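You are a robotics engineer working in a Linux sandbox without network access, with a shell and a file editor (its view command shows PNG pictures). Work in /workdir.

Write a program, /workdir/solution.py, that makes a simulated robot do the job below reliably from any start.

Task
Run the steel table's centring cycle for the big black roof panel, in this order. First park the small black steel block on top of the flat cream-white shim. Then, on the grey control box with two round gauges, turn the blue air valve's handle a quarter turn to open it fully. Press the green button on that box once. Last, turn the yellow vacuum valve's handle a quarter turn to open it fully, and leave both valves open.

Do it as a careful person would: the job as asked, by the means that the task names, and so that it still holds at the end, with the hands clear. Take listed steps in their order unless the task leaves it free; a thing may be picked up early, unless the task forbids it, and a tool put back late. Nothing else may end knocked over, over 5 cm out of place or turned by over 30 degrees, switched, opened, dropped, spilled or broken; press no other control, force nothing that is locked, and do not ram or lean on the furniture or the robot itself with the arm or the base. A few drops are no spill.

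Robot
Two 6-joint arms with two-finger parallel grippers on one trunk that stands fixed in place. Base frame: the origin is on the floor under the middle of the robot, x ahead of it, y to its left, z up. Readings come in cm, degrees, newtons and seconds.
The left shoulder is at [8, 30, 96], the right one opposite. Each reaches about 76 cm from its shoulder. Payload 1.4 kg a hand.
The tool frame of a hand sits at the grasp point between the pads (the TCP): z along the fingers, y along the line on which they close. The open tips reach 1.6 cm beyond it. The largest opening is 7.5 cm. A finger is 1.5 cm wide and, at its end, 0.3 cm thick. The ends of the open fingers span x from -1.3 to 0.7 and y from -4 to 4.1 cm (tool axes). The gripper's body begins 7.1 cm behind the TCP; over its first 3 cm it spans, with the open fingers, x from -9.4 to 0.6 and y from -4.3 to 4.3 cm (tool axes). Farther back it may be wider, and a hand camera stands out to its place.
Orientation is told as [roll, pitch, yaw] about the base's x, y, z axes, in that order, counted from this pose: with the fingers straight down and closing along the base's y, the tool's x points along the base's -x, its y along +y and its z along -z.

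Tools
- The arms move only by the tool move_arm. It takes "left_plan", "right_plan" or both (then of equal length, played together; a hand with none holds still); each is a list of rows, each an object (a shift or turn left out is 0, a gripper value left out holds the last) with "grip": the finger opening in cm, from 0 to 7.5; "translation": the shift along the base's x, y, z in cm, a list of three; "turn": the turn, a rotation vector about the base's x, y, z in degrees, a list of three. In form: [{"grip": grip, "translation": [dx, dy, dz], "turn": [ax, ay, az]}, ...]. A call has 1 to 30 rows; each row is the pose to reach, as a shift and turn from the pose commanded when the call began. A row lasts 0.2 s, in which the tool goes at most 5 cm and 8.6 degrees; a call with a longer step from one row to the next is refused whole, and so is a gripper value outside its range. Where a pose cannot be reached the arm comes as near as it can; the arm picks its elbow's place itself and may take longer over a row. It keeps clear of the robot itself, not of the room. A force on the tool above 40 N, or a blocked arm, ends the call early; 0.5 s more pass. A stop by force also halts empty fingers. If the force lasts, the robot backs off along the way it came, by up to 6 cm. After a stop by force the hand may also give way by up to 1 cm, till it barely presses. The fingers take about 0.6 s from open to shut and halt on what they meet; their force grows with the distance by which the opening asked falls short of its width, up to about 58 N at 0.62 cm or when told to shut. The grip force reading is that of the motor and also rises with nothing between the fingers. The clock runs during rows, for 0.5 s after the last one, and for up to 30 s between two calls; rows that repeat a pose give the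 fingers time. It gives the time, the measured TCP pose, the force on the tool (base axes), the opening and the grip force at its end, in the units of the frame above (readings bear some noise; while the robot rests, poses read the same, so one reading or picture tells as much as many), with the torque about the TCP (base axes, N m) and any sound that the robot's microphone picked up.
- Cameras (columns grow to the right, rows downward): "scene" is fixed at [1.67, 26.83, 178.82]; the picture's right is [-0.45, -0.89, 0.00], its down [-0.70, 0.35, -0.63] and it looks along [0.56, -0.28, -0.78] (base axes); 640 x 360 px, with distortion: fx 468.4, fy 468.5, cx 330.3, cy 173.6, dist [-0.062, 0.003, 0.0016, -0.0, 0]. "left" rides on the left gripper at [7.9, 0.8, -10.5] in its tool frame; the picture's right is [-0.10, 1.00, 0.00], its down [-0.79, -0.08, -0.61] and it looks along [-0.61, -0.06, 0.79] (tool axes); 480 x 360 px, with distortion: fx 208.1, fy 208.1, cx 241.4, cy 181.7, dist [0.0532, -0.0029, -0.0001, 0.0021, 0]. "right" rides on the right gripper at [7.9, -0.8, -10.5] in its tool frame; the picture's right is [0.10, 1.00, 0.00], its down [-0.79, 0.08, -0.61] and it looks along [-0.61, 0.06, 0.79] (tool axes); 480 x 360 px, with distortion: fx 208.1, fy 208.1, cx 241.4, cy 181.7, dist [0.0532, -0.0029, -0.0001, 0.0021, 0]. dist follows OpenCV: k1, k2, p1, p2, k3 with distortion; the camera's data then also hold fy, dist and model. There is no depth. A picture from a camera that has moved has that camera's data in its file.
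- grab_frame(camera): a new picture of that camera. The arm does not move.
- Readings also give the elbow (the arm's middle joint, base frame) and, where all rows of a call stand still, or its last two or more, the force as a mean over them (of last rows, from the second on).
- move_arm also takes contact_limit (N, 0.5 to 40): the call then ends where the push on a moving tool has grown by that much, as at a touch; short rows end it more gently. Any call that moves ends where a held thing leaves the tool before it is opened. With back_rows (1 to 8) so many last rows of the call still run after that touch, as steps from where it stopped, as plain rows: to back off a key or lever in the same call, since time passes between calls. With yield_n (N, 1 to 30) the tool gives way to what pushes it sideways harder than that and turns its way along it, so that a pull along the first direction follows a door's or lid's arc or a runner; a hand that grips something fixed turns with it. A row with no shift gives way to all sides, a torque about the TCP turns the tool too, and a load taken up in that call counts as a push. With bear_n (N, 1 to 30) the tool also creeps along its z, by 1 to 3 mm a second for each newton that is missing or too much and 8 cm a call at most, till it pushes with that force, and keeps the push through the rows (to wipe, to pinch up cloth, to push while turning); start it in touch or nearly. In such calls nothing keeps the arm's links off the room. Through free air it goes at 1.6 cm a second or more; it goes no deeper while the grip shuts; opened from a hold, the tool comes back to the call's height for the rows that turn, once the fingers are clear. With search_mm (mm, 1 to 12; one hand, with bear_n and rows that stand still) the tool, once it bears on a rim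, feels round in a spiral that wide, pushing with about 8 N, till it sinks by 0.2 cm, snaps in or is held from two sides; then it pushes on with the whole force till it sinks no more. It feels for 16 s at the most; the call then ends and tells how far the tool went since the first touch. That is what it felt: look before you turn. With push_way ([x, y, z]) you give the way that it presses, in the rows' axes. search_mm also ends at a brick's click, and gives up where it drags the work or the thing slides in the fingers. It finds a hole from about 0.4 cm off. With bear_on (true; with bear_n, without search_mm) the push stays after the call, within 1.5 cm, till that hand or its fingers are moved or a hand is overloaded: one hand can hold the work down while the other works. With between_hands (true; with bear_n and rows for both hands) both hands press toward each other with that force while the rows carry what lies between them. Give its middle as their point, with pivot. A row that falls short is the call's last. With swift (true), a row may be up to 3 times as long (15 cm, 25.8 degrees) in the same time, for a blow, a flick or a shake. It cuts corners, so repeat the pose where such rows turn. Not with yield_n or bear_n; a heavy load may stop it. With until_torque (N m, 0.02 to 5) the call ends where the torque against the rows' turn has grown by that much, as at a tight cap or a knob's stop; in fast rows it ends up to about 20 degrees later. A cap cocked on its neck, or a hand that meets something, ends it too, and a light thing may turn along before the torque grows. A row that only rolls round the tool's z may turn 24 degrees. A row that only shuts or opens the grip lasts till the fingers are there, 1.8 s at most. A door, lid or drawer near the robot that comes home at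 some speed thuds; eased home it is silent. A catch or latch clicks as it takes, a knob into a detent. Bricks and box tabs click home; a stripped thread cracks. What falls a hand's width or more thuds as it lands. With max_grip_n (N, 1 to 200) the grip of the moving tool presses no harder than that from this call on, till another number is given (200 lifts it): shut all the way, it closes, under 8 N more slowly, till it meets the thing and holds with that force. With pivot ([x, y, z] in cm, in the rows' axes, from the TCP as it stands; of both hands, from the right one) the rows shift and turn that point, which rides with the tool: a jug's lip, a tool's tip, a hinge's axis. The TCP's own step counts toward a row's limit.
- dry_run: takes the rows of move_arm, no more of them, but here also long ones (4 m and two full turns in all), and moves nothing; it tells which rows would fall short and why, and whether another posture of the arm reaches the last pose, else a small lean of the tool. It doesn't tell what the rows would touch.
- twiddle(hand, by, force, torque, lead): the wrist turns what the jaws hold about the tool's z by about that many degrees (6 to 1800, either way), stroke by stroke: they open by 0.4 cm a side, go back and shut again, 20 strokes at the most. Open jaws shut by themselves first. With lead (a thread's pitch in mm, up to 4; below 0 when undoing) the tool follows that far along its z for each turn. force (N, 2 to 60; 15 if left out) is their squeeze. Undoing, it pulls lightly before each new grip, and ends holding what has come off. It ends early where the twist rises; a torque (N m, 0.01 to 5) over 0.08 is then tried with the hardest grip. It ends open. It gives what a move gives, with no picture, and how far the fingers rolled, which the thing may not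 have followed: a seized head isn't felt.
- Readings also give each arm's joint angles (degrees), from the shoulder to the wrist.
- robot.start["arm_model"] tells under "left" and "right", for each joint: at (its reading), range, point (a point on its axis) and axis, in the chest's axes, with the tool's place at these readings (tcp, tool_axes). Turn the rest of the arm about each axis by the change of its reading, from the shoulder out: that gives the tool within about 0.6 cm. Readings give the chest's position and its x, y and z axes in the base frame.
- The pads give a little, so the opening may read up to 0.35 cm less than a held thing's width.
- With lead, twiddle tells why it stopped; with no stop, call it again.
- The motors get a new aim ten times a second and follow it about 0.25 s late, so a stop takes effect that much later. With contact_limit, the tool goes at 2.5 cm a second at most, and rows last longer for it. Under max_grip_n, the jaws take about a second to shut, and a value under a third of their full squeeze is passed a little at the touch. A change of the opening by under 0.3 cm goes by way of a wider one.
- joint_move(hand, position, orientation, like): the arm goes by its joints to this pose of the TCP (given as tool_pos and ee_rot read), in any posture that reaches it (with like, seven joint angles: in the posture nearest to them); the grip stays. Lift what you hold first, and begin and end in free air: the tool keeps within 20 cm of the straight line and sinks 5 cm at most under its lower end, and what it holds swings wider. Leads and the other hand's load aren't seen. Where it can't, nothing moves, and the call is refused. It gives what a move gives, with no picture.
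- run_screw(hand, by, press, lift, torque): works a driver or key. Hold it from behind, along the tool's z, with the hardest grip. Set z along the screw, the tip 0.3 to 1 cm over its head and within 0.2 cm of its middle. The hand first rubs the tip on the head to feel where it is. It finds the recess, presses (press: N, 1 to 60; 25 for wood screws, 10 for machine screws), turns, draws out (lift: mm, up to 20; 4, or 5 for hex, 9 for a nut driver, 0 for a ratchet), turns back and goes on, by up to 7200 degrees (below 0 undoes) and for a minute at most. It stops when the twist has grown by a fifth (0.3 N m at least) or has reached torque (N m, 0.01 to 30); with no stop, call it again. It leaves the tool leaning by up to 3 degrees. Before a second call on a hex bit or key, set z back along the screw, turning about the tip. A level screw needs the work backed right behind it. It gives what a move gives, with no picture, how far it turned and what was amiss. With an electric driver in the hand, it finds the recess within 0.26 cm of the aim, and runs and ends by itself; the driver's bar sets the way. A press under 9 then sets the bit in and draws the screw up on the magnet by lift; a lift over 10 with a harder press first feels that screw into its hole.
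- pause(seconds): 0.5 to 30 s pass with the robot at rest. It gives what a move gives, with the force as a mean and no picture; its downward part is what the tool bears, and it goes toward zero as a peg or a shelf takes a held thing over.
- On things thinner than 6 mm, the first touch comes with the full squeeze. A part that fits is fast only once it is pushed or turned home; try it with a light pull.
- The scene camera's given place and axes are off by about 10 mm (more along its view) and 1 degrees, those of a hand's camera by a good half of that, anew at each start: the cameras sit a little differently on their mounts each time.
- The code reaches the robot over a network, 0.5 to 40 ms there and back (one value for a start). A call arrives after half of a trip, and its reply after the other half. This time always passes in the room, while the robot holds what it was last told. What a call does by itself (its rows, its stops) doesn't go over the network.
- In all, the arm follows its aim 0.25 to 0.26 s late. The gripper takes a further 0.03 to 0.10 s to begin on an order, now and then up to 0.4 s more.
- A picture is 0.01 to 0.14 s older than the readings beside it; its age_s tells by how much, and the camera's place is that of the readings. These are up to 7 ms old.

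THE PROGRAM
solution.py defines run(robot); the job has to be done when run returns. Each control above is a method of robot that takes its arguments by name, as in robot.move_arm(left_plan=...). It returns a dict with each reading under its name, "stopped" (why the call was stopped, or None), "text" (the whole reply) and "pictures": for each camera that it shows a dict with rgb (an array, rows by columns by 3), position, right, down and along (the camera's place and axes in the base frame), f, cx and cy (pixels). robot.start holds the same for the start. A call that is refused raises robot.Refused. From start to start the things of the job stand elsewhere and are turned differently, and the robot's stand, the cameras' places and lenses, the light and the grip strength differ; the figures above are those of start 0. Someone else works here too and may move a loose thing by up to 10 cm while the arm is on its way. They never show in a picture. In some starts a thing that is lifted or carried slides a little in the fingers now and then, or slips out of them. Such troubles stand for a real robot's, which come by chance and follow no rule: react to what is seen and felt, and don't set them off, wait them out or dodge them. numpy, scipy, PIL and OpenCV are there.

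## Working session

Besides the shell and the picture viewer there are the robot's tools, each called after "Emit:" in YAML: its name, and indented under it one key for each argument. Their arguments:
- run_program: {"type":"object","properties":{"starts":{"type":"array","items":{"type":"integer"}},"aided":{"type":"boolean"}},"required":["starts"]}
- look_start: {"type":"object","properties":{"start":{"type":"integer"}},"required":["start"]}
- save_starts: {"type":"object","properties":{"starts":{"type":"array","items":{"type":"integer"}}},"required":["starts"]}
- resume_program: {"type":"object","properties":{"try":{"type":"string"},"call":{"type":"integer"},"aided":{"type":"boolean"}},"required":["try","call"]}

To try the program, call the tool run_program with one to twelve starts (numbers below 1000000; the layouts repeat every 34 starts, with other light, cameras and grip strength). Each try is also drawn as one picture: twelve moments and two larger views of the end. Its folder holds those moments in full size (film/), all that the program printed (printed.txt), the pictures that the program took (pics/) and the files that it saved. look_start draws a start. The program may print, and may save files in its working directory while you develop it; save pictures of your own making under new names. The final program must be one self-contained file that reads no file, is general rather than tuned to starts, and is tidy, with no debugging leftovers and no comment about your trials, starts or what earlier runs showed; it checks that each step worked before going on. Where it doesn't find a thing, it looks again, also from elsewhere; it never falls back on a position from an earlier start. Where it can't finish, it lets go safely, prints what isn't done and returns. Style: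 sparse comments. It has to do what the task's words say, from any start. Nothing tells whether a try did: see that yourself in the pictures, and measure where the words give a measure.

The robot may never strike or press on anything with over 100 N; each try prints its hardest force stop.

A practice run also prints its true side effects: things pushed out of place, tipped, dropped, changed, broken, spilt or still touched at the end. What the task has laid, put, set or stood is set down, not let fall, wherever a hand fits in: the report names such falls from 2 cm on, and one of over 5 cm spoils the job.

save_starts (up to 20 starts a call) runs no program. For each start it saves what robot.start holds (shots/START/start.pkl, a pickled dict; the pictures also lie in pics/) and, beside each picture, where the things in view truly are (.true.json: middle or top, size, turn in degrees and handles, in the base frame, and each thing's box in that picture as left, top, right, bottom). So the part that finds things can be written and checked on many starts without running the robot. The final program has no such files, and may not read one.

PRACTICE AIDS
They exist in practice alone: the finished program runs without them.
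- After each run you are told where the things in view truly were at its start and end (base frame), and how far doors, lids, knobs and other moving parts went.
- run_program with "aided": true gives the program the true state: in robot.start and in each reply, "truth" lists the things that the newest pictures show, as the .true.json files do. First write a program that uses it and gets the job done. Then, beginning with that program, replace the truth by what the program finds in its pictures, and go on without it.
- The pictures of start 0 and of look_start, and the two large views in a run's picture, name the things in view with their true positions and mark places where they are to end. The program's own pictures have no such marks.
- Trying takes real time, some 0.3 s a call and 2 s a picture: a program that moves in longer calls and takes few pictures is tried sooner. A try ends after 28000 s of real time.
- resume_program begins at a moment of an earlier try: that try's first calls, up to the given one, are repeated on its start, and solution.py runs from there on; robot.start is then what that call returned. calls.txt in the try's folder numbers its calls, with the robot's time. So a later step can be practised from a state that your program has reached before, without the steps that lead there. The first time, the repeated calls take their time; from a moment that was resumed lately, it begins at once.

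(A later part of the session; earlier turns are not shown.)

View /workdir/v/a.png

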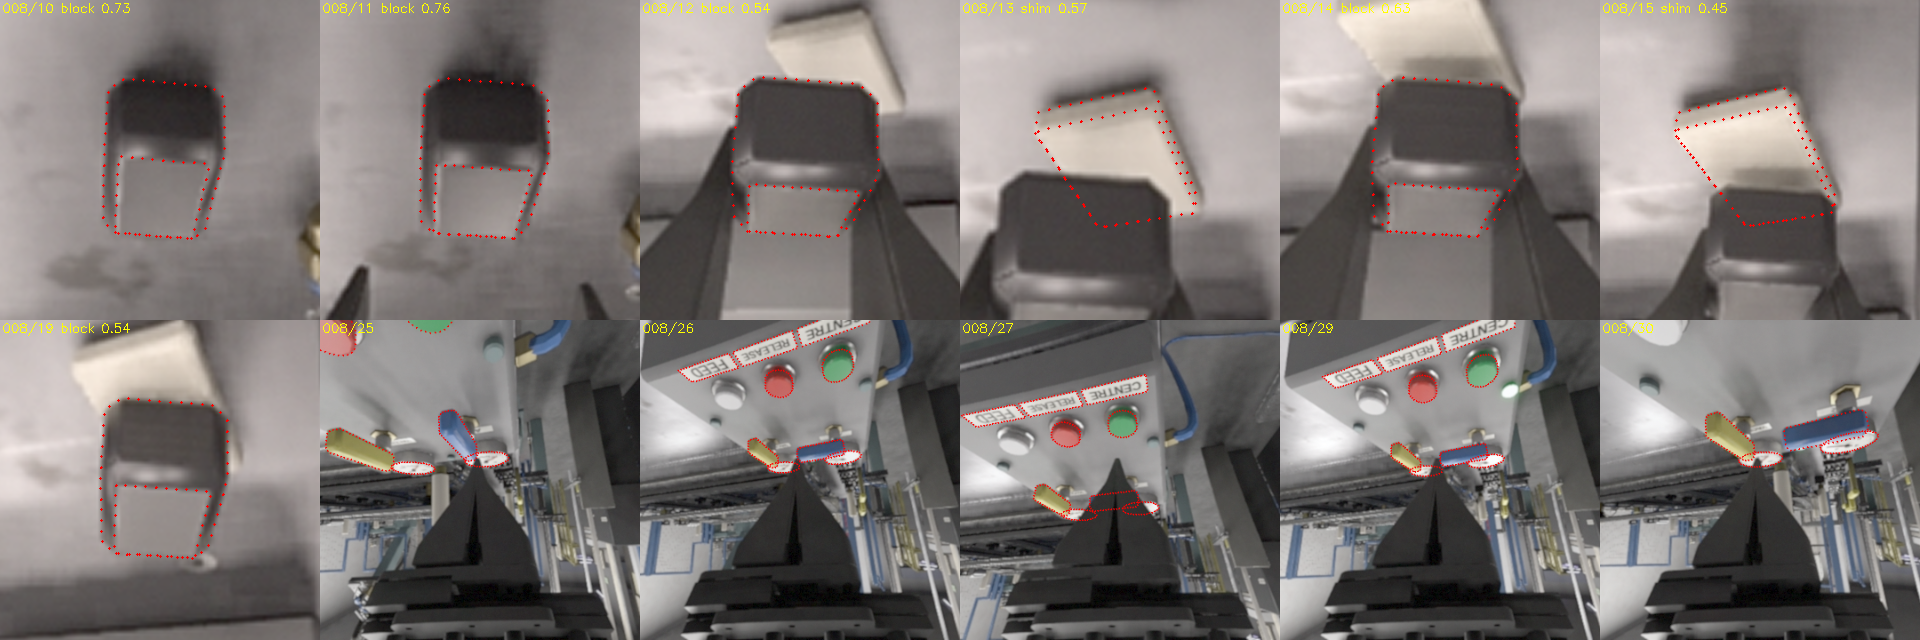

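```bash
cd /workdir && wc -l src/*.py dev/*.py && cat src/a_vision.py
```

```text
  318 src/a_vision.py
  106 src/b_loose.py
   72 src/c_camera.py
  130 src/d_arm.py
  104 src/e_plan.py
  415 src/f_job.py
   83 dev/boxfit.py
   25 dev/e1.py
   17 dev/e2.py
   18 dev/e3.py
    6 dev/e4.py
   18 dev/e5.py
   99 dev/exp2.py
   34 dev/fing.py
   70 dev/fing2.py
   42 dev/kin.py
   18 dev/kin0.py
   19 dev/lay.py
   40 dev/lib0.py
   23 dev/load.py
   15 dev/mont.py
   26 dev/seen.py
   51 dev/spy.py
   24 dev/t_hand.py
   27 dev/t_near.py
   19 dev/t_plan.py
   14 dev/t_scene.py
  122 dev/vis.py
 1955 total
"""Runs the table's centring cycle: block onto shim, air valve, green button, vacuum valve."""
import copy
import itertools
from collections import namedtuple

import cv2
import numpy as np
from scipy.ndimage import gaussian_filter1d, map_coordinates, maximum_filter
from scipy.spatial.transform import Rotation

UP = np.array([0.0, 0.0, 1.0])
TABLE = 90.0


class Trouble(Exception):
    pass


# Geometry, in cm and degrees

def turn(vector):
    return Rotation.from_rotvec(np.radians(vector)).as_matrix()


def turn_vector(matrix):
    return np.degrees(Rotation.from_matrix(matrix).as_rotvec())


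def yawed(degrees):
    c, s = np.cos(np.radians(degrees)), np.sin(np.radians(degrees))
    return np.array([[c, -s, 0], [s, c, 0], [0, 0, 1]])


def towards(degrees):
    return yawed(degrees)[:, 0]


def bearing(vector):
    return np.degrees(np.arctan2(vector[1], vector[0]))


def span(vector):
    return np.hypot(vector[0], vector[1])


def wrapped(degrees, period=360):
    return (degrees + period / 2) % period - period / 2


def bar(size, chamfer, centre):
    signs = np.array(list(itertools.product((-1, 1), repeat=3)))
    cuts = chamfer * (1 - np.eye(3))
    return np.vstack([signs * (np.array(size) / 2 - cut) for cut in cuts]) + centre


def ring(x, y, z, radius, count=20):
    a = np.linspace(0, 2 * np.pi, count, endpoint=False)
    return np.c_[x + radius * np.cos(a), y + radius * np.sin(a), np.full(count, z)]


class Pose(namedtuple("Pose", "place yaw")):
    def outer(self, points):
        return np.asarray(points, float) @ yawed(self.yaw).T + self.place

    def inner(self, points):
        return (np.asarray(points, float) - self.place) @ yawed(self.yaw)

    def outer_pose(self, pose):
        return Pose(self.outer(pose.place), pose.yaw + self.yaw)

    def inner_pose(self, pose):
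        return Pose(self.inner(pose.place), pose.yaw - self.yaw)


# The things, each in its own frame with z = 0 on the table; the box's origin is under the air valve

Loose = namedtuple("Loose", "name size chamfer channel shades")
Valve = namedtuple("Valve", "name index y channel")
# shades: of the reflection, the sides, the bevel and the top, against the table's 0
BLOCK = Loose("block", np.array([4.0, 3.0, 2.5]), 0.375, "light", (-0.65, -1.0, -0.45, -0.1))
SHIM = Loose("shim", np.array([5.0, 3.0, 0.8]), 0.12, "cream", (-0.1, 0.5, 0.9, 1.0))
AIR = Valve("air valve", 0, 0.0, "blue")
VACUUM = Valve("vacuum valve", 1, -9.5, "yellow")
VALVES = (AIR, VACUUM)
GREEN_BUTTON = np.array([-11.0, 1.5, 7.3])
BOX_MARKS = {"green": (-11, 1.5, 7.1), "red": (-11, -3.5, 7.1), "blue": (-2.2, 0, 9), "yellow": (-2.2, -9.5, 9)}
BOX_BODY = np.array([[-14.7, -15.0, 0.0], [11.0, 5.0, 6.0]])
FREE_TABLE = np.array([[-14.5, -80.0], [18.0, -15.0]])


def box_parts(*angles):
    parts = [(bar((6.42, 1.42, 1.93), 0.31, (-2.17, 0, 8.85)) @ yawed(angle).T + [0, valve.y, 0], valve.channel)
             for valve, angle in zip(VALVES, angles)]
    for y, colour in ((1.5, "green"), (-3.5, "red")):
        parts.append((np.vstack([ring(-11, y, 6.52, 1.17), ring(-11, y, 7.14, 1.17), ring(-11, y, 7.3, 1.01)]), colour))
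    for y in (0.5, -10.5):
        parts.append((ring(7.5, y, 7.62, 3.06), "light"))
    for y in (1.5, -3.5, -8.5):
        parts.append((np.array([(x, y + d, 6.02) for x in (-14.15, -12.88) for d in (-2.32, 2.32)]), "light"))
    return parts


def corners(thing):
    return bar(thing.size, thing.chamfer, (0, 0, thing.size[2] / 2))


def layers(thing):
    """Corners of a thing's reflection, sides, bevel and top."""
    points = corners(thing)
    z, shoulder = points[:, 2], thing.size[2] - thing.chamfer
    lower = points[z < shoulder + 0.01]
    return lower * [1, 1, -0.6], lower, points[z > shoulder - 0.01], points[z > shoulder + 0.01]


# Seeing

Sighting = namedtuple("Sighting", "pose lean angles support")


def sample(image, uv):
    return map_coordinates(image, [uv[..., 1], uv[..., 0]], order=1, mode="nearest")


def slopes(image, blur):
    return np.gradient(cv2.GaussianBlur(image, (0, 0), blur))[::-1]


class View:
    """A picture and its camera. `lean` is how far the true camera is turned about `pivot` from its reading."""

    def __init__(self, picture):
        rgb = picture["rgb"].astype(np.float32)
        grey = rgb.mean(2, keepdims=True)
        usable = (grey[..., 0] > 20) & (rgb.max(2) < 250)
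        if usable.any():
            rgb /= np.median((rgb / (grey + 1e-3))[usable], axis=0)
        self.lens = picture
        self.place = np.array(picture["position"], float)
        self.axes = np.array([picture[k] for k in ("right", "down", "along")], float).T
        self.pivot = self.place
        self.lean = np.zeros(3)
        self.lean_doubt, self.height_doubt = 1.0, 1.0
        self.hidden = np.zeros(rgb.shape[:2], np.uint8)
        r, g, b = cv2.split(cv2.GaussianBlur(rgb, (0, 0), 0.6))
        self.grey = (r + g + b) / 3
        light, yellow = 60 * np.log(self.grey + 15), (r + g) / 2 - b
        bright = 60 * self.grey / (cv2.GaussianBlur(self.grey, (0, 0), 10) + 15)
        self.channels = {"light": light, "cream": light + 0.7 * yellow, "bright": bright, "dark": -bright,
                         "pale": bright + 0.4 * yellow, "yellow": yellow, "blue": b - r,
                         "green": g - (r + b) / 2, "red": r - (g + b) / 2}
        self.tints = {colour: (strong - weak) / (self.grey + 20) for colour, strong, weak in (
            ("green", g, np.maximum(r, b)), ("red", r, np.maximum(g, b)),
            ("blue", b, (r + g) / 2), ("yellow", np.minimum(r, g), b))}

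    def pixels(self, local):
        lens = self.lens
        depth = np.maximum(local[..., 2], 0.5)
        x, y = (np.clip(local[..., k] / depth, -2, 2) for k in (0, 1))
        k1, k2, p1, p2, k3 = lens.get("dist", np.zeros(5))
        r = x * x + y * y
        u = x * k + 2 * p1 * x * y + p2 * (r + 2 * x * x)
        v = y * k + 2 * p2 * x * y + p1 * (r + 2 * y * y)
        return np.stack([lens["f"] * u + lens["cx"], lens.get("fy", lens["f"]) * v + lens["cy"]], -1)

    def project(self, points, lean=None):
        as_read = (points - self.pivot) @ turn(self.lean if lean is None else lean) + self.pivot
        return self.pixels((as_read - self.place) @ self.axes)

    @property
    def eye(self):
        return self.pivot + turn(self.lean) @ (self.place - self.pivot)

    def ray(self, uv):
        lens = self.lens
        matrix = np.array([[lens["f"], 0, lens["cx"]], [0, lens.get("fy", lens["f"]), lens["cy"]], [0, 0, 1]])
        xy = cv2.undistortPoints(np.array([[uv]], float), matrix, np.array(lens.get("dist", np.zeros(5)), float))
        ray = turn(self.lean) @ self.axes @ np.append(xy[0, 0], 1)
        return ray / np.linalg.norm(ray)

    def at_height(self, uv, z):
        ray = self.ray(uv)
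        return self.eye + ray * (z - self.eye[2]) / min(ray[2], -1e-3)

    def shows(self, uv, margin=2):
        rows, columns = self.hidden.shape
        u, v = np.rint(uv[..., 0]).astype(int), np.rint(uv[..., 1]).astype(int)
        inside = (u >= margin) & (u < columns - margin) & (v >= margin) & (v < rows - margin)
        return inside & (self.hidden[v.clip(0, rows - 1), u.clip(0, columns - 1)] == 0)

    def hide(self, uv):
        cv2.fillConvexPoly(self.hidden, cv2.convexHull(np.rint(uv).astype(np.int32)), 1)

    def patches(self, colour, level, height):
        """Patches of a colour, as (middle, area in cm2) if they lie at this height."""
        count, _, stats, middles = cv2.connectedComponentsWithStats((self.tints[colour] > level).astype(np.uint8))
        found = []
        for k in range(1, count):
            if stats[k, 4] >= 5:
                place = self.at_height(middles[k], height)
                found.append((place, stats[k, 4] * (np.linalg.norm(place - self.eye) / self.lens["f"]) ** 2))
        return found


def outline(uv, spacing=3.0):
    """Even samples on the convex outline: weights on the vertices, and outward normals."""
    first = cv2.convexHull(uv.astype(np.float32), returnPoints=False)[:, 0]
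    second = np.roll(first, -1)
    side = uv[second] - uv[first]
    length = np.linalg.norm(side, axis=1) + 1e-9
    ends = np.cumsum(length)
    count = int(np.clip(ends[-1] / spacing, 20, 48))
    along = (np.arange(count) + 0.5) * ends[-1] / count
    k = np.searchsorted(ends, along)
    share = (ends[k] - along) / length[k]
    weights = np.zeros((count, len(uv)))
    weights[np.arange(count), first[k]] += share
    weights[np.arange(count), second[k]] += 1 - share
    return weights, np.c_[side[k, 1], -side[k, 0]] / length[k, None]


def find_edges(image, uv, normals, reach, reverse=0.0):
    """Offset and strength of the best fall of the image along each normal; a rise counts `reverse` as much."""
    steps = np.arange(-reach - 1, reach + 1.01, 0.25)
    profile = sample(image, uv[:, None] + steps[:, None] * normals[:, None])
    fall = -4 * gaussian_filter1d(profile, 2, axis=1, order=1, mode="nearest")
    fall = np.maximum(fall, -reverse * fall)
    peak = (fall == maximum_filter(fall, (1, 5))) & (np.abs(steps) <= reach)
    best = (np.sqrt(np.maximum(fall, 0)) * peak * np.exp(-0.7 * (steps / reach) ** 2)).argmax(1)
    rows = np.arange(len(uv))
    return steps[best], fall[rows, best] * peak[rows, best]


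def solve(residuals, x, prior, sigma, rounds=3):
    """Robust Gauss-Newton with a Gaussian prior."""
    for _ in range(rounds):
        r = residuals(x)
        jacobian = np.array([residuals(x + 1e-3 * e) - r for e in np.diag(sigma)]).T / 1e-3
        weighted = jacobian.T / (1 + (r / 1.5) ** 2)
        x = x - sigma * np.linalg.solve(weighted @ jacobian + np.eye(len(x)), weighted @ r + (x - prior) / sigma)
    return x


def fit_outlines(view, parts, x, prior, sigma, reaches, reverse=0.0):
    """Fits x = (place, yaw, lean, handle angles) so that the outlines of parts(*angles) lie on edges."""
    def seen(x, points):
        return view.project(Pose(x[:3], x[3]).outer(points), x[4:7])

    def measure(reach):
        found = []
        for points, channel in parts(*x[7:]):
            uv = seen(x, points)
            weights, normals = outline(uv)
            uv = weights @ uv
            offsets, strength = find_edges(view.channels[channel], uv, normals, reach, reverse)
            found.append((weights, normals, uv + offsets[:, None] * normals, offsets,
                          np.clip(strength / 5, 0, 1), view.shows(uv)))
        return zip(*found)

    def residuals(x):
        points = np.vstack([w @ p for w, (p, _) in zip(weights, parts(*x[7:]))])
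        return ((seen(x, points) - edges) * normals).sum(1) * trust

    for reach in reaches:
        weights, normals, edges, _, strength, shown = measure(reach)
        normals, edges = np.vstack(normals), np.vstack(edges)
        trust = np.concatenate(strength) * np.concatenate(shown) * 3 / reach
        x = solve(residuals, x, prior, sigma)
    *_, offsets, strength, shown = measure(2.5)
    support = [(s * v / (1 + d ** 2)).sum() / max(v.sum(), 0.6 * len(v)) for d, s, v in zip(offsets, strength, shown)]
    return Sighting(Pose(x[:3], x[3]), x[4:7], x[7:], np.array(support))


def handle_line(valve, angle):
    return np.array([0, valve.y, 9.2]) - np.outer((2, 3, 4, 4.8), towards(angle))


def fit_box(view, pose, angles, doubt, slide=30):
    """Lays the box's colours over the picture, then fits its edges. `doubt` is that of its place and yaw."""
    steps = np.arange(-slide, slide + 1)
    shifts = np.stack(np.meshgrid(steps, steps), -1).reshape(-1, 1, 2)

    def tint(colour, points, shift):
        uv = view.project(pose.outer(points)) + shift
        return (sample(view.tints[colour], uv).clip(0, 0.3) * view.shows(uv)).mean(-1)

    score = sum(tint(colour, ring(*BOX_MARKS[colour], 0.7, 6), shifts) for colour in ("green", "red"))
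    for valve in VALVES:
        score += tint(valve.channel, np.vstack([ring(0, valve.y, 9.2, 0.4, 6), handle_line(valve, angles[valve.index])]), shifts)
    shift = shifts[(score - 1e-3 * np.linalg.norm(shifts[:, 0], axis=1)).argmax(), 0]
    angles = [max(range(0, 91, 3), key=lambda a: tint(valve.channel, handle_line(valve, a), shift) - 2e-4 * abs(a - angle))
              for valve, angle in zip(VALVES, angles)]
    middle = pose.outer([-5, -4, 8])
    moved = view.eye + view.ray(view.project(middle) + shift) * np.linalg.norm(middle - view.eye) - middle
    prior = np.r_[pose.place, pose.yaw, view.lean, angles]
    sigma = np.r_[doubt[0], doubt[0], view.height_doubt, doubt[1], np.full(3, view.lean_doubt), 10, 10]
    reach = np.clip(1.1 * view.lens["f"] / np.linalg.norm(middle - view.eye), 4, 12)
    return fit_outlines(view, box_parts, prior + np.r_[moved, np.zeros(6)], prior, sigma, np.geomspace(reach, 2, 5))


def find_box(view):
    """Finds the box by the layout of its coloured controls."""
    marks = {colour: [place for place, area in view.patches(colour, 0.16, TABLE + mark[2])
                      if 1 < area < 45 and span(place) < 110]
             for colour, mark in BOX_MARKS.items()}
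    guesses = []
    for a, b in itertools.combinations(marks, 2):
        known = np.subtract(BOX_MARKS[b], BOX_MARKS[a])
        for p, q in itertools.product(marks[a], marks[b]):
            if abs(span(q - p) - span(known)) < 2:
                yaw = wrapped(bearing(q - p) - bearing(known))
                pose = Pose((p + q - yawed(yaw) @ np.add(BOX_MARKS[a], BOX_MARKS[b])) / 2, yaw)
                misses = [min([span(m - pose.outer(BOX_MARKS[c])) for m in marks[c]] + [3.0]) for c in marks]
                guesses.append((sum(misses), pose))
    guesses.sort(key=lambda guess: guess[0])
    fits = [fit_box(view, pose, (0, 0), (3, 10), 6) for _, pose in guesses[:3]]
    best = max(fits, key=lambda fit: fit.support.mean(), default=None)
    return best if best and best.support.mean() > 0.5 else None
```

```bash
cd /workdir && cat src/b_loose.py src/c_camera.py
```

```text
def sketch(view, thing, pose, middle, zoom, half):
    """How the thing would look, and the pixels that count, in a patch round `middle`."""
    fine = 3
    drawing = np.zeros((fine * (2 * half + 1),) * 2, np.float32)
    counts = np.zeros(drawing.shape, np.uint8)
    for k, (points, shade) in enumerate(zip(layers(thing), thing.shades)):
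        uv = ((view.project(pose.outer(points)) - middle) * zoom + half) * fine + 1
        hull = cv2.convexHull(np.rint(uv).astype(np.int32))
        cv2.fillConvexPoly(drawing, hull, shade)
        if k == 0:
            drawing = cv2.blur(drawing, (4 * fine + 1,) * 2)
        else:
            cv2.fillConvexPoly(counts, hull, 1)
    counts = cv2.dilate(counts[1::fine, 1::fine].copy(), cv2.getStructuringElement(cv2.MORPH_ELLIPSE, (9, 9)))
    return cv2.blur(drawing, (fine + 2,) * 2)[1::fine, 1::fine], counts.astype(np.float32)


def matches(view, thing, place, yaws, scales, reach):
    """For each yaw and scale, the pose within `reach` of a place whose sketch correlates best, the best first."""
    rise = UP * thing.size[2] / 2
    centre, per_cm, half = place + rise, 6, 26
    distance = np.linalg.norm(centre - view.eye)
    middle, zoom = view.project(centre), per_cm * distance / view.lens["f"]
    steps = np.arange(-half - int(reach * per_cm), half + int(reach * per_cm) + 1) / zoom
    uv = middle + np.stack(np.meshgrid(steps, steps), -1)
    shown = view.shows(uv, 0).astype(np.float32)
    image = sample(view.channels[thing.channel], uv).astype(np.float32)
    image = (image - image.mean()) * shown
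    found = []
    for yaw, scale in itertools.product(yaws, scales):
        pose = Pose(view.eye + (centre - view.eye) * scale - rise, yaw)
        drawing, counts = sketch(view, thing, pose, middle, zoom, half)
        n, i, ii, d, dd, both = (cv2.matchTemplate(a, b, cv2.TM_CCORR) for a, b in (
            (shown, counts), (image, counts), (image ** 2, counts),
            (shown, counts * drawing), (shown, counts * drawing ** 2), (image, counts * drawing)))
        n = n + 1
        spread = np.maximum(ii - i * i / n + 40 * n, 1) * np.maximum(dd - d * d / n, 5)
        score = (both - i * d / n) / np.sqrt(spread) * np.minimum(n / (0.7 * counts.sum() + 1), 1)
        row, column = np.unravel_index(score.argmax(), score.shape)
        centre_seen = view.eye + view.ray(uv[row + half, column + half]) * distance * scale
        found.append((score.max() - 0.3 * abs(scale - 1), Pose(centre_seen - rise, yaw)))
    return sorted(found, key=lambda match: -match[0])


def has_colour(view, thing, pose):
    uv = view.project(pose.outer(corners(thing)))
    rim = outline(uv)[0] @ uv
    inside = np.vstack([rim.mean(0) + share * (rim - rim.mean(0)) for share in (0.25, 0.5, 0.72)])
    inside = inside[view.shows(inside)]
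    if len(inside) < 15:
        return False
    yellow, grey = sample(view.tints["yellow"], inside), sample(view.grey, inside)
    if thing is BLOCK:
        return np.percentile(yellow, 70) < 0.13
    return np.median(yellow) < 0.25 and np.median(grey) > 100


def fit_loose(view, thing, pose, level):
    """Refines a pose on the edges of a thing that stands at about this level."""
    parts = ([(corners(thing), "dark"), (layers(thing)[3], "bright")] if thing is BLOCK else
             [(corners(thing), "pale"), (layers(thing)[2], "pale")])
    prior = np.r_[pose.place[:2], level, pose.yaw, view.lean]
    sigma = np.r_[3, 3, view.height_doubt, 20, np.full(3, view.lean_doubt)]
    start = np.r_[pose.place, pose.yaw, view.lean]
    reach = np.clip(0.45 * view.lens["f"] / np.linalg.norm(pose.place - view.eye), 2.5, 6)
    fit = fit_outlines(view, lambda: parts, start, prior, sigma, np.geomspace(reach, 1.5, 4), reverse=0.3)
    leaning = copy.copy(view)
    leaning.lean = fit.lean
    likeness = matches(leaning, thing, fit.pose.place, [fit.pose.yaw], [1], 0.2)[0][0]
    misfit = ((fit.pose.place[2] - level) / view.height_doubt) ** 2 + (((fit.lean - view.lean) / view.lean_doubt) ** 2).sum()
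    support = likeness * (0.25 + 0.75 * fit.support.mean()) * has_colour(leaning, thing, fit.pose) - 0.003 * misfit
    return fit._replace(support=support)


def sight_near(view, thing, place, yaw=None, reach=1.5, tries=8):
    found = matches(view, thing, place, range(0, 180, 10), (0.88, 0.94, 1, 1.06, 1.12), reach)
    starts = []
    for _, pose in found:
        if len(starts) < tries and all(abs(wrapped(pose.yaw - other.yaw, 180)) > 15
                                       or span(pose.place - other.place) > 0.09 * span(pose.place - view.eye)
                                       for other in starts):
            starts.append(pose)
    if yaw is not None:
        starts += [Pose(place, yaw)] + [pose for _, pose in matches(view, thing, place, [yaw], (0.96, 1, 1.04), reach)]
    return max((fit_loose(view, thing, pose, place[2]) for pose in starts), key=lambda fit: fit.support)


def search_table(view, thing, box, near=None, radius=14.0, most=3):
    """Sightings of a thing on the free table, the best first."""
    low, high = FREE_TABLE
    rough = []
    for x, y in itertools.product(np.arange(low[0] + 1.5, high[0], 4), np.arange(high[1] - 2, low[1], -4)):
        place = box.outer([x, y, 0])
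        if (near is None or span(place - near) < radius) and view.shows(view.project(place)):
            score, pose = matches(view, thing, place, (0, 45, 90, 135), [1], 2.4)[0]
            spot = view.at_height(view.project(pose.place), box.place[2])
            inner = box.inner(spot)[:2]
            if np.all(inner > low - 1) and np.all(inner < high) and has_colour(view, thing, pose):
                rough.append((score, spot))
    spots = []
    for score, spot in sorted(rough, key=lambda guess: -guess[0]):
        if score > 0.4 and len(spots) < most and all(span(spot - other) > 3 for other in spots):
            spots.append(spot)
    return sorted((sight_near(view, thing, spot, reach=1.0) for spot in spots), key=lambda fit: -fit.support)


# The hand: points in the tool frame, a finger's y counted from its pad

FINGERS_DOWN = np.diag([-1.0, 1.0, -1.0])
WIDE_OPEN = 7.5
TIP = np.array([0.35, 0.0, 1.45])
FRONT_EDGE = np.array([-1.3, 0.0, 1.2])
FINGER = np.array([(0.7, 0.3, 1.45), (-1.3, 0.3, 1.2), (0.8, 0.65, -1.3), (-2.7, 0.5, -1.0), (0.8, 1.5, -3.3),
                   (-4.6, 0.6, -3.3), (0.8, 2.3, -5.0), (0.8, 2.3, -7.0), (-3.0, 2.3, -7.0), (-8.0, 0.5, -7.0)])
FINGER_EDGES = [((0.79, 0.15, 1.2), (0.79, 0.62, -1.34), 6), ((0.79, 0.62, -1.34), (0.79, 1.89, -4.4), 8),
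                ((-2.63, 0.03, -1.01), (-4.54, 0.14, -3.3), 8), ((0.79, -0.12, 0.0), (0.79, 0.24, -5.0), 6),
                ((0.79, 0.08, 1.2), (0.79, 0.18, 1.2), 3)]


def hand_axes(heading, tilt):
    return yawed(heading) @ turn([0, -tilt, 0]) @ FINGERS_DOWN


def both_fingers(points, opening):
    return [(points + [0, opening / 2, 0]) * [1, side, 1] for side in (1, -1)]


class HandCamera:
    """A hand's camera, whose true place on the hand is measured from the open fingers in its pictures."""

    def __init__(self, picture, tcp, axes):
        view = View(picture)
        self.place, self.axes = axes.T @ (view.place - tcp), axes.T @ view.axes
        self.error = np.zeros(6)
        self.fingers = [view.channels["light"]]

    def pixels(self, view, points, error):
        return view.pixels((points - self.place - error[:3]) @ (turn(error[3:]) @ self.axes))

    def calibrate(self, view):
        self.fingers.append(view.channels["light"])
        image = np.mean(self.fingers, axis=0)
        line = np.vstack([np.linspace(a, b, 2 * n + 1)[1::2] for a, b, n in FINGER_EDGES])
        ahead = line + 0.01 * np.vstack([np.tile(np.subtract(b, a), (n, 1)) for a, b, n in FINGER_EDGES])
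        points, ahead = (np.vstack(both_fingers(p, WIDE_OPEN)) for p in (line, ahead))
        none = np.zeros(6)
        along = self.pixels(view, ahead, none) - self.pixels(view, points, none)
        normals = along[:, ::-1] * [1, -1] / np.linalg.norm(along, axis=1, keepdims=True)
        error = self.error
        if len(self.fingers) <= 4:
            steps = np.arange(-2.2, 2.21, 0.1)
            shifts = np.stack(np.meshgrid(steps, steps[7:-7], steps), -1).reshape(-1, 3)
            uv = self.pixels(view, points - shifts[:, None], none)
            gx, gy = (sample(g, uv) for g in slopes(image, 0.5))
            score = np.minimum(np.abs(gx * normals[:, 0] + gy * normals[:, 1]), 3.6).mean(1)
            error = np.r_[shifts[score.argmax()], 0, 0, 0]
        for reach in (4, 3, 2, 2):
            uv = self.pixels(view, points, error)
            offsets, strength = find_edges(image, uv, normals, reach, reverse=1.0)
            edges, trust = uv + offsets[:, None] * normals, np.clip(strength / 2.5, 0, 1) * 4 / reach
            error = solve(lambda e: ((self.pixels(view, points, e) - edges) * normals).sum(1) * trust,
                          error, none, np.r_[0.6, 0.4, 0.6, 0.4, 0.4, 0.4])
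        self.error = error

    def view(self, picture, opening):
        view = View(picture)
        if opening > WIDE_OPEN - 0.1:
            self.calibrate(view)
        view.tool = view.axes @ self.axes.T
        view.pivot = view.place - view.tool @ self.place
        view.place = view.place + view.tool @ self.error[:3]
        view.axes = view.tool @ turn(self.error[3:]) @ self.axes
        for finger in both_fingers(np.vstack([FINGER + [0, 0.1, 0], FINGER * [1, 0, 1] - [0, 0.15, 0]]), opening):
            view.hide(self.pixels(view, finger, self.error))
        view.hide(self.pixels(view, bar((10, 9, 1), 0, (-4.2, 0, -7)), self.error))
        return view
```

```bash
cd /workdir && cat src/d_arm.py src/e_plan.py
```

```text
# Moving

Stance = namedtuple("Stance", "tcp heading tilt")
TRAVEL_HEIGHT = TABLE + 15


class Arm:
    """One arm. Places are in its own readings; `box` and `lean` tie those to what its camera sees."""

    def __init__(self, robot, side):
        self.robot, self.side = robot, side
        self.base = np.array([6.0, 30.0 if side == "left" else -30.0, 96.0])
        self.reply = robot.start
        self.aim, self.aim_axes = self.tcp, self.axes
        self.camera = HandCamera(robot.start["pictures"][side], self.tcp, self.axes)
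        self.lean, self.box, self.knows_box = np.zeros(3), None, False
        self.sounds = ""

    @property
    def tcp(self):
        return np.array(self.reply[self.side + "_tool_pos"], float)

    @property
    def axes(self):
        return Rotation.from_euler("xyz", self.reply[self.side + "_ee_rot"], degrees=True).as_matrix() @ FINGERS_DOWN

    @property
    def opening(self):
        return self.reply[self.side + "_opening"]

    @property
    def true_axes(self):
        return turn(self.lean) @ self.axes

    def command_axes(self, stance):
        return turn(self.lean).T @ hand_axes(stance.heading, stance.tilt)

    def slack(self, tcp, axes):
        """How far the arm is from full stretch or from its wrist's stop, in cm."""
        upper, fore = 26.4, 25.22
        wrist = tcp - 16.63 * axes[:, 2] - 4.4 * axes[:, 0] - self.base
        fingers = yawed(-bearing(wrist)) @ axes[:, 2]
        pitch = np.arctan2(-fingers[2], fingers[0])
        out, up = span(wrist) - 2 - 7.4 * np.cos(pitch), wrist[2] + 7.4 * np.sin(pitch)
        length = np.hypot(out, up)
        bend = np.arccos(np.clip((length ** 2 + fore ** 2 - upper ** 2) / (2 * length * fore), -1, 1))
        wrist_pitch = np.degrees(pitch - np.arctan2(out, up) - bend) + 76.2
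        return min(upper + fore - length, (87 - wrist_pitch) / 2.5)

    def drawn_in(self, tcp, axes, way, slack):
        for _ in range(150):
            if self.slack(tcp, axes) >= slack:
                break
            tcp = tcp - 0.1 * towards(way)
        return tcp

    def above(self, stance, rise, back=0.0):
        tcp = stance.tcp + rise * UP - back * towards(stance.heading)
        return stance._replace(tcp=self.drawn_in(tcp, self.command_axes(stance), stance.heading, 0.6))

    def move(self, tcp, axes=None, grip=None, pace=3.0, dwell=0):
        axes = self.aim_axes if axes is None else axes
        tcp = self.drawn_in(np.array(tcp, float), axes, bearing(tcp - self.base), 0.08)
        shift, twist = tcp - self.aim, turn_vector(axes @ self.aim_axes.T)
        count = int(np.clip(np.ceil(max(np.linalg.norm(shift) / pace, np.linalg.norm(twist) / min(7, 4 * pace))), 1, 26))
        shares = np.minimum(np.arange(1, count + dwell + 1) / count, 1)
        rows = [{"translation": (share * shift).tolist(), "turn": (share * twist).tolist()} for share in shares]
        if grip is not None:
            rows[0]["grip"] = float(grip)
        self.reply = self.robot.move_arm(**{self.side + "_plan": rows})
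        self.sounds += str(self.reply.get("heard") or "")
        if self.reply["stopped"]:
            self.aim, self.aim_axes = self.tcp, self.axes
            raise Trouble(f"the {self.side} arm was stopped: {self.reply['stopped']}")
        self.aim, self.aim_axes = tcp, axes

    def go(self, stance, **options):
        self.move(stance.tcp, self.command_axes(stance), **options)

    def shift_to(self, stance, **options):
        """Moves by what the readings lack, so that the arm's present sag and lag carry over."""
        self.move(self.aim + stance.tcp - self.tcp, self.command_axes(stance), **options)

    def settle(self, tcp, level=0.15, height=0.4):
        for _ in range(5):
            miss = tcp - self.tcp
            miss = miss * [span(miss) > level, span(miss) > level, abs(miss[2]) > height]
            if not miss.any():
                break
            self.move(self.aim + np.clip(miss, -1, 1), pace=0.5)

    def set_grip(self, opening):
        self.move(self.aim, grip=opening, dwell=3)

    def rise(self):
        if self.aim[2] < TRAVEL_HEIGHT - 1:
            back = bearing(self.aim_axes[:, 2] - self.aim_axes[:, 0])
            self.move(self.drawn_in(np.r_[self.aim[:2], TRAVEL_HEIGHT], self.aim_axes, back, 1.0), pace=2.5)

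    def travel(self, stance, grip=None):
        """Goes to a stance over the top of everything on the table."""
        self.rise()
        high = self.above(stance, max(TRAVEL_HEIGHT - stance.tcp[2], 0))
        self.go(high, grip=grip, pace=4)
        if high.tcp[2] > stance.tcp[2]:
            self.go(stance, pace=2)

    def rest_stance(self):
        way = bearing(self.robot.start[self.side + "_tool_pos"] - self.base)
        return Stance(np.r_[(self.base + 26 * towards(way))[:2], TRAVEL_HEIGHT], way, 25)

    def withdraw(self):
        if span(self.aim - self.rest_stance().tcp) > 1:
            self.travel(self.rest_stance())

    def overlook(self, point, back=18.0, height=22.0):
        """Takes the camera to where it looks down on a point, and returns the view."""
        way = bearing(point - self.base)
        out = np.clip(span(point - self.base) - back, 22, 44)
        self.travel(Stance(np.r_[(self.base + out * towards(way))[:2], TABLE + height], way, 32), WIDE_OPEN)
        return self.look()

    def look(self):
        picture = self.robot.grab_frame(camera=self.side)["pictures"][self.side]
        view = self.camera.view(picture, self.opening)
        view.lean = self.lean
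        view.lean_doubt, view.height_doubt = (1.2, 0.5) if self.knows_box else (3.0, 0.6)
        return view


# Planning. A hold is the block's foot in the tool frame, its yaw from the hand's heading, and the hand's tilt.

Hold = namedtuple("Hold", "foot yaw tilt")
Obstacle = namedtuple("Obstacle", "place radius height")
HOPELESS = 40.0
HAND_EDGES = [(0, 1), (0, 2), (1, 3), (2, 4), (3, 5), (4, 6), (6, 7), (7, 8), (5, 8), (5, 6)]
FINGER_SHELL = np.vstack([np.linspace(FINGER[a], FINGER[b], 4) for a, b in HAND_EDGES])
HAND_BODY = bar((10, 8.6, 3), 0, (-4.4, 0, -8.6))[:8]
CAMERA_BODY = np.vstack([bar((2.3, 3.8, 2.3), 0, (8.7, 0, -11.5))[:8], [(5, 0, -11.5)]])


def dread(gap, least, scale):
    return 3 * np.exp(-max(gap - least, -1) / scale) + HOPELESS * (gap < least)


def gap_to(points, solid):
    return np.maximum(solid[0] - points, points - solid[1]).max(1).min()


def hand_points(arm, stance, opening):
    """The fingers, the gripper's body and last the camera, in the box's frame."""
    points = np.vstack(both_fingers(FINGER_SHELL, opening) + [HAND_BODY, CAMERA_BODY])
    return arm.box.inner(stance.tcp + points @ hand_axes(stance.heading, stance.tilt).T)


def reach_cost(arm, stance):
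    askew = abs(wrapped(stance.heading - bearing(stance.tcp - arm.base)))
    return dread(arm.slack(stance.tcp, arm.command_axes(stance)), 0.3, 0.8) + (askew / 60) ** 4 + HOPELESS * (askew > 75)


def stance_cost(arm, stance, opening, obstacles):
    cost = reach_cost(arm, stance)
    if cost < HOPELESS:
        points = hand_points(arm, stance, opening)
        cost += dread(gap_to(points, BOX_BODY), 0.1, 0.5) + dread(points[-len(CAMERA_BODY):, 2].min(), 0.2, 0.5)
        for place, radius, height in obstacles:
            gap = np.maximum(np.linalg.norm((points - place)[:, :2], axis=1) - radius, points[:, 2] - height).min()
            cost += 1.5 * np.exp(-max(gap, -1) / 0.7)
    return cost


def width_between(hold):
    yaw = np.radians(hold.yaw)
    return abs(BLOCK.size[0] * np.sin(yaw)) + abs(BLOCK.size[1] * np.cos(yaw))


def room_for(hold):
    return min(width_between(hold) + 2.0, WIDE_OPEN)


def holding(hold, foot, heading, extra_tilt=0):
    """The stance that has the block's foot at a place."""
    tilt = hold.tilt + extra_tilt
    return Stance(foot - hand_axes(heading, tilt) @ hold.foot, heading, tilt)


def holds():
    for yaw, tilt, (ahead, tips) in itertools.product((0, 90), (30, 35, 40, 44, 47, 50, 52), ((0.2, 0.5), (0.9, 0.7))):
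        axes = hand_axes(0, tilt)
        yield Hold(axes.T @ [ahead, 0, (axes @ TIP)[2] - tips], yaw, tilt), 0.02 * (tilt - 30) + 0.6 * ahead + yaw / 300


def best_pick(arm, hold, block, obstacles):
    """(cost, heading from the block's yaw); a hand a little askew turns the block as it closes."""
    options = []
    for side, askew in itertools.product((0, 180), (0, -7, 7, -14, 14, -21, 21)):
        stance = holding(hold, block.place, block.yaw - hold.yaw + side + askew)
        opening = room_for(hold._replace(yaw=hold.yaw - askew / 2))
        options.append((stance_cost(arm, stance, opening, obstacles) + (askew / 10) ** 2, side + askew - hold.yaw))
    return min(options)


def best_place(arm, hold, target, obstacles, lengthwise=1.0):
    """(cost, heading from the target's yaw, extra tilt); the block had best lie along the shim."""
    options = []
    for across, extra in itertools.product(range(-180, 180, 6), (0, 3)):
        heading = target.yaw + across - hold.yaw
        if abs(wrapped(heading - bearing(target.place - arm.base))) < 75:
            cost = stance_cost(arm, holding(hold, target.place, heading, extra), room_for(hold), obstacles)
            options.append((cost + 0.3 * extra + lengthwise * 0.025 * abs(wrapped(across, 180)), across - hold.yaw, extra))
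    return min(options)


def best_push(arm, valve):
    """Heading and tilt with which the shut fingers can sweep a handle round, pushing with their side or front."""
    radial = bearing(arm.box.outer([0, valve.y, 0]) - arm.base)
    options = []
    for heading, tilt in itertools.product(radial + np.arange(-45, 21, 5), range(40, 53, 2)):
        cost = max(reach_cost(arm, pushing(arm, valve, angle, PUSH_HEIGHT, heading, tilt)) for angle in (-45, 20, 60, 100))
        backwards = max(abs(wrapped(arm.box.yaw - 90 - heading)) - 85, 0)
        options.append((cost + 0.05 * (tilt - 40) + (backwards / 25) ** 2 + 0.003 * abs(heading - radial), heading, tilt))
    return min(options)


PUSH_RADIUS, PUSH_HEIGHT = 3.8, 7.5


def pushing(arm, valve, angle, height, heading, tilt):
    """The stance with the fingers' front edge at an angle round a valve, and their tips at a height."""
    axes = hand_axes(heading, tilt)
    offset = np.r_[(axes @ FRONT_EDGE)[:2], (axes @ TIP)[2]]
    return Stance(arm.box.outer([0, valve.y, height] - PUSH_RADIUS * towards(angle)) - offset, heading, tilt)
```

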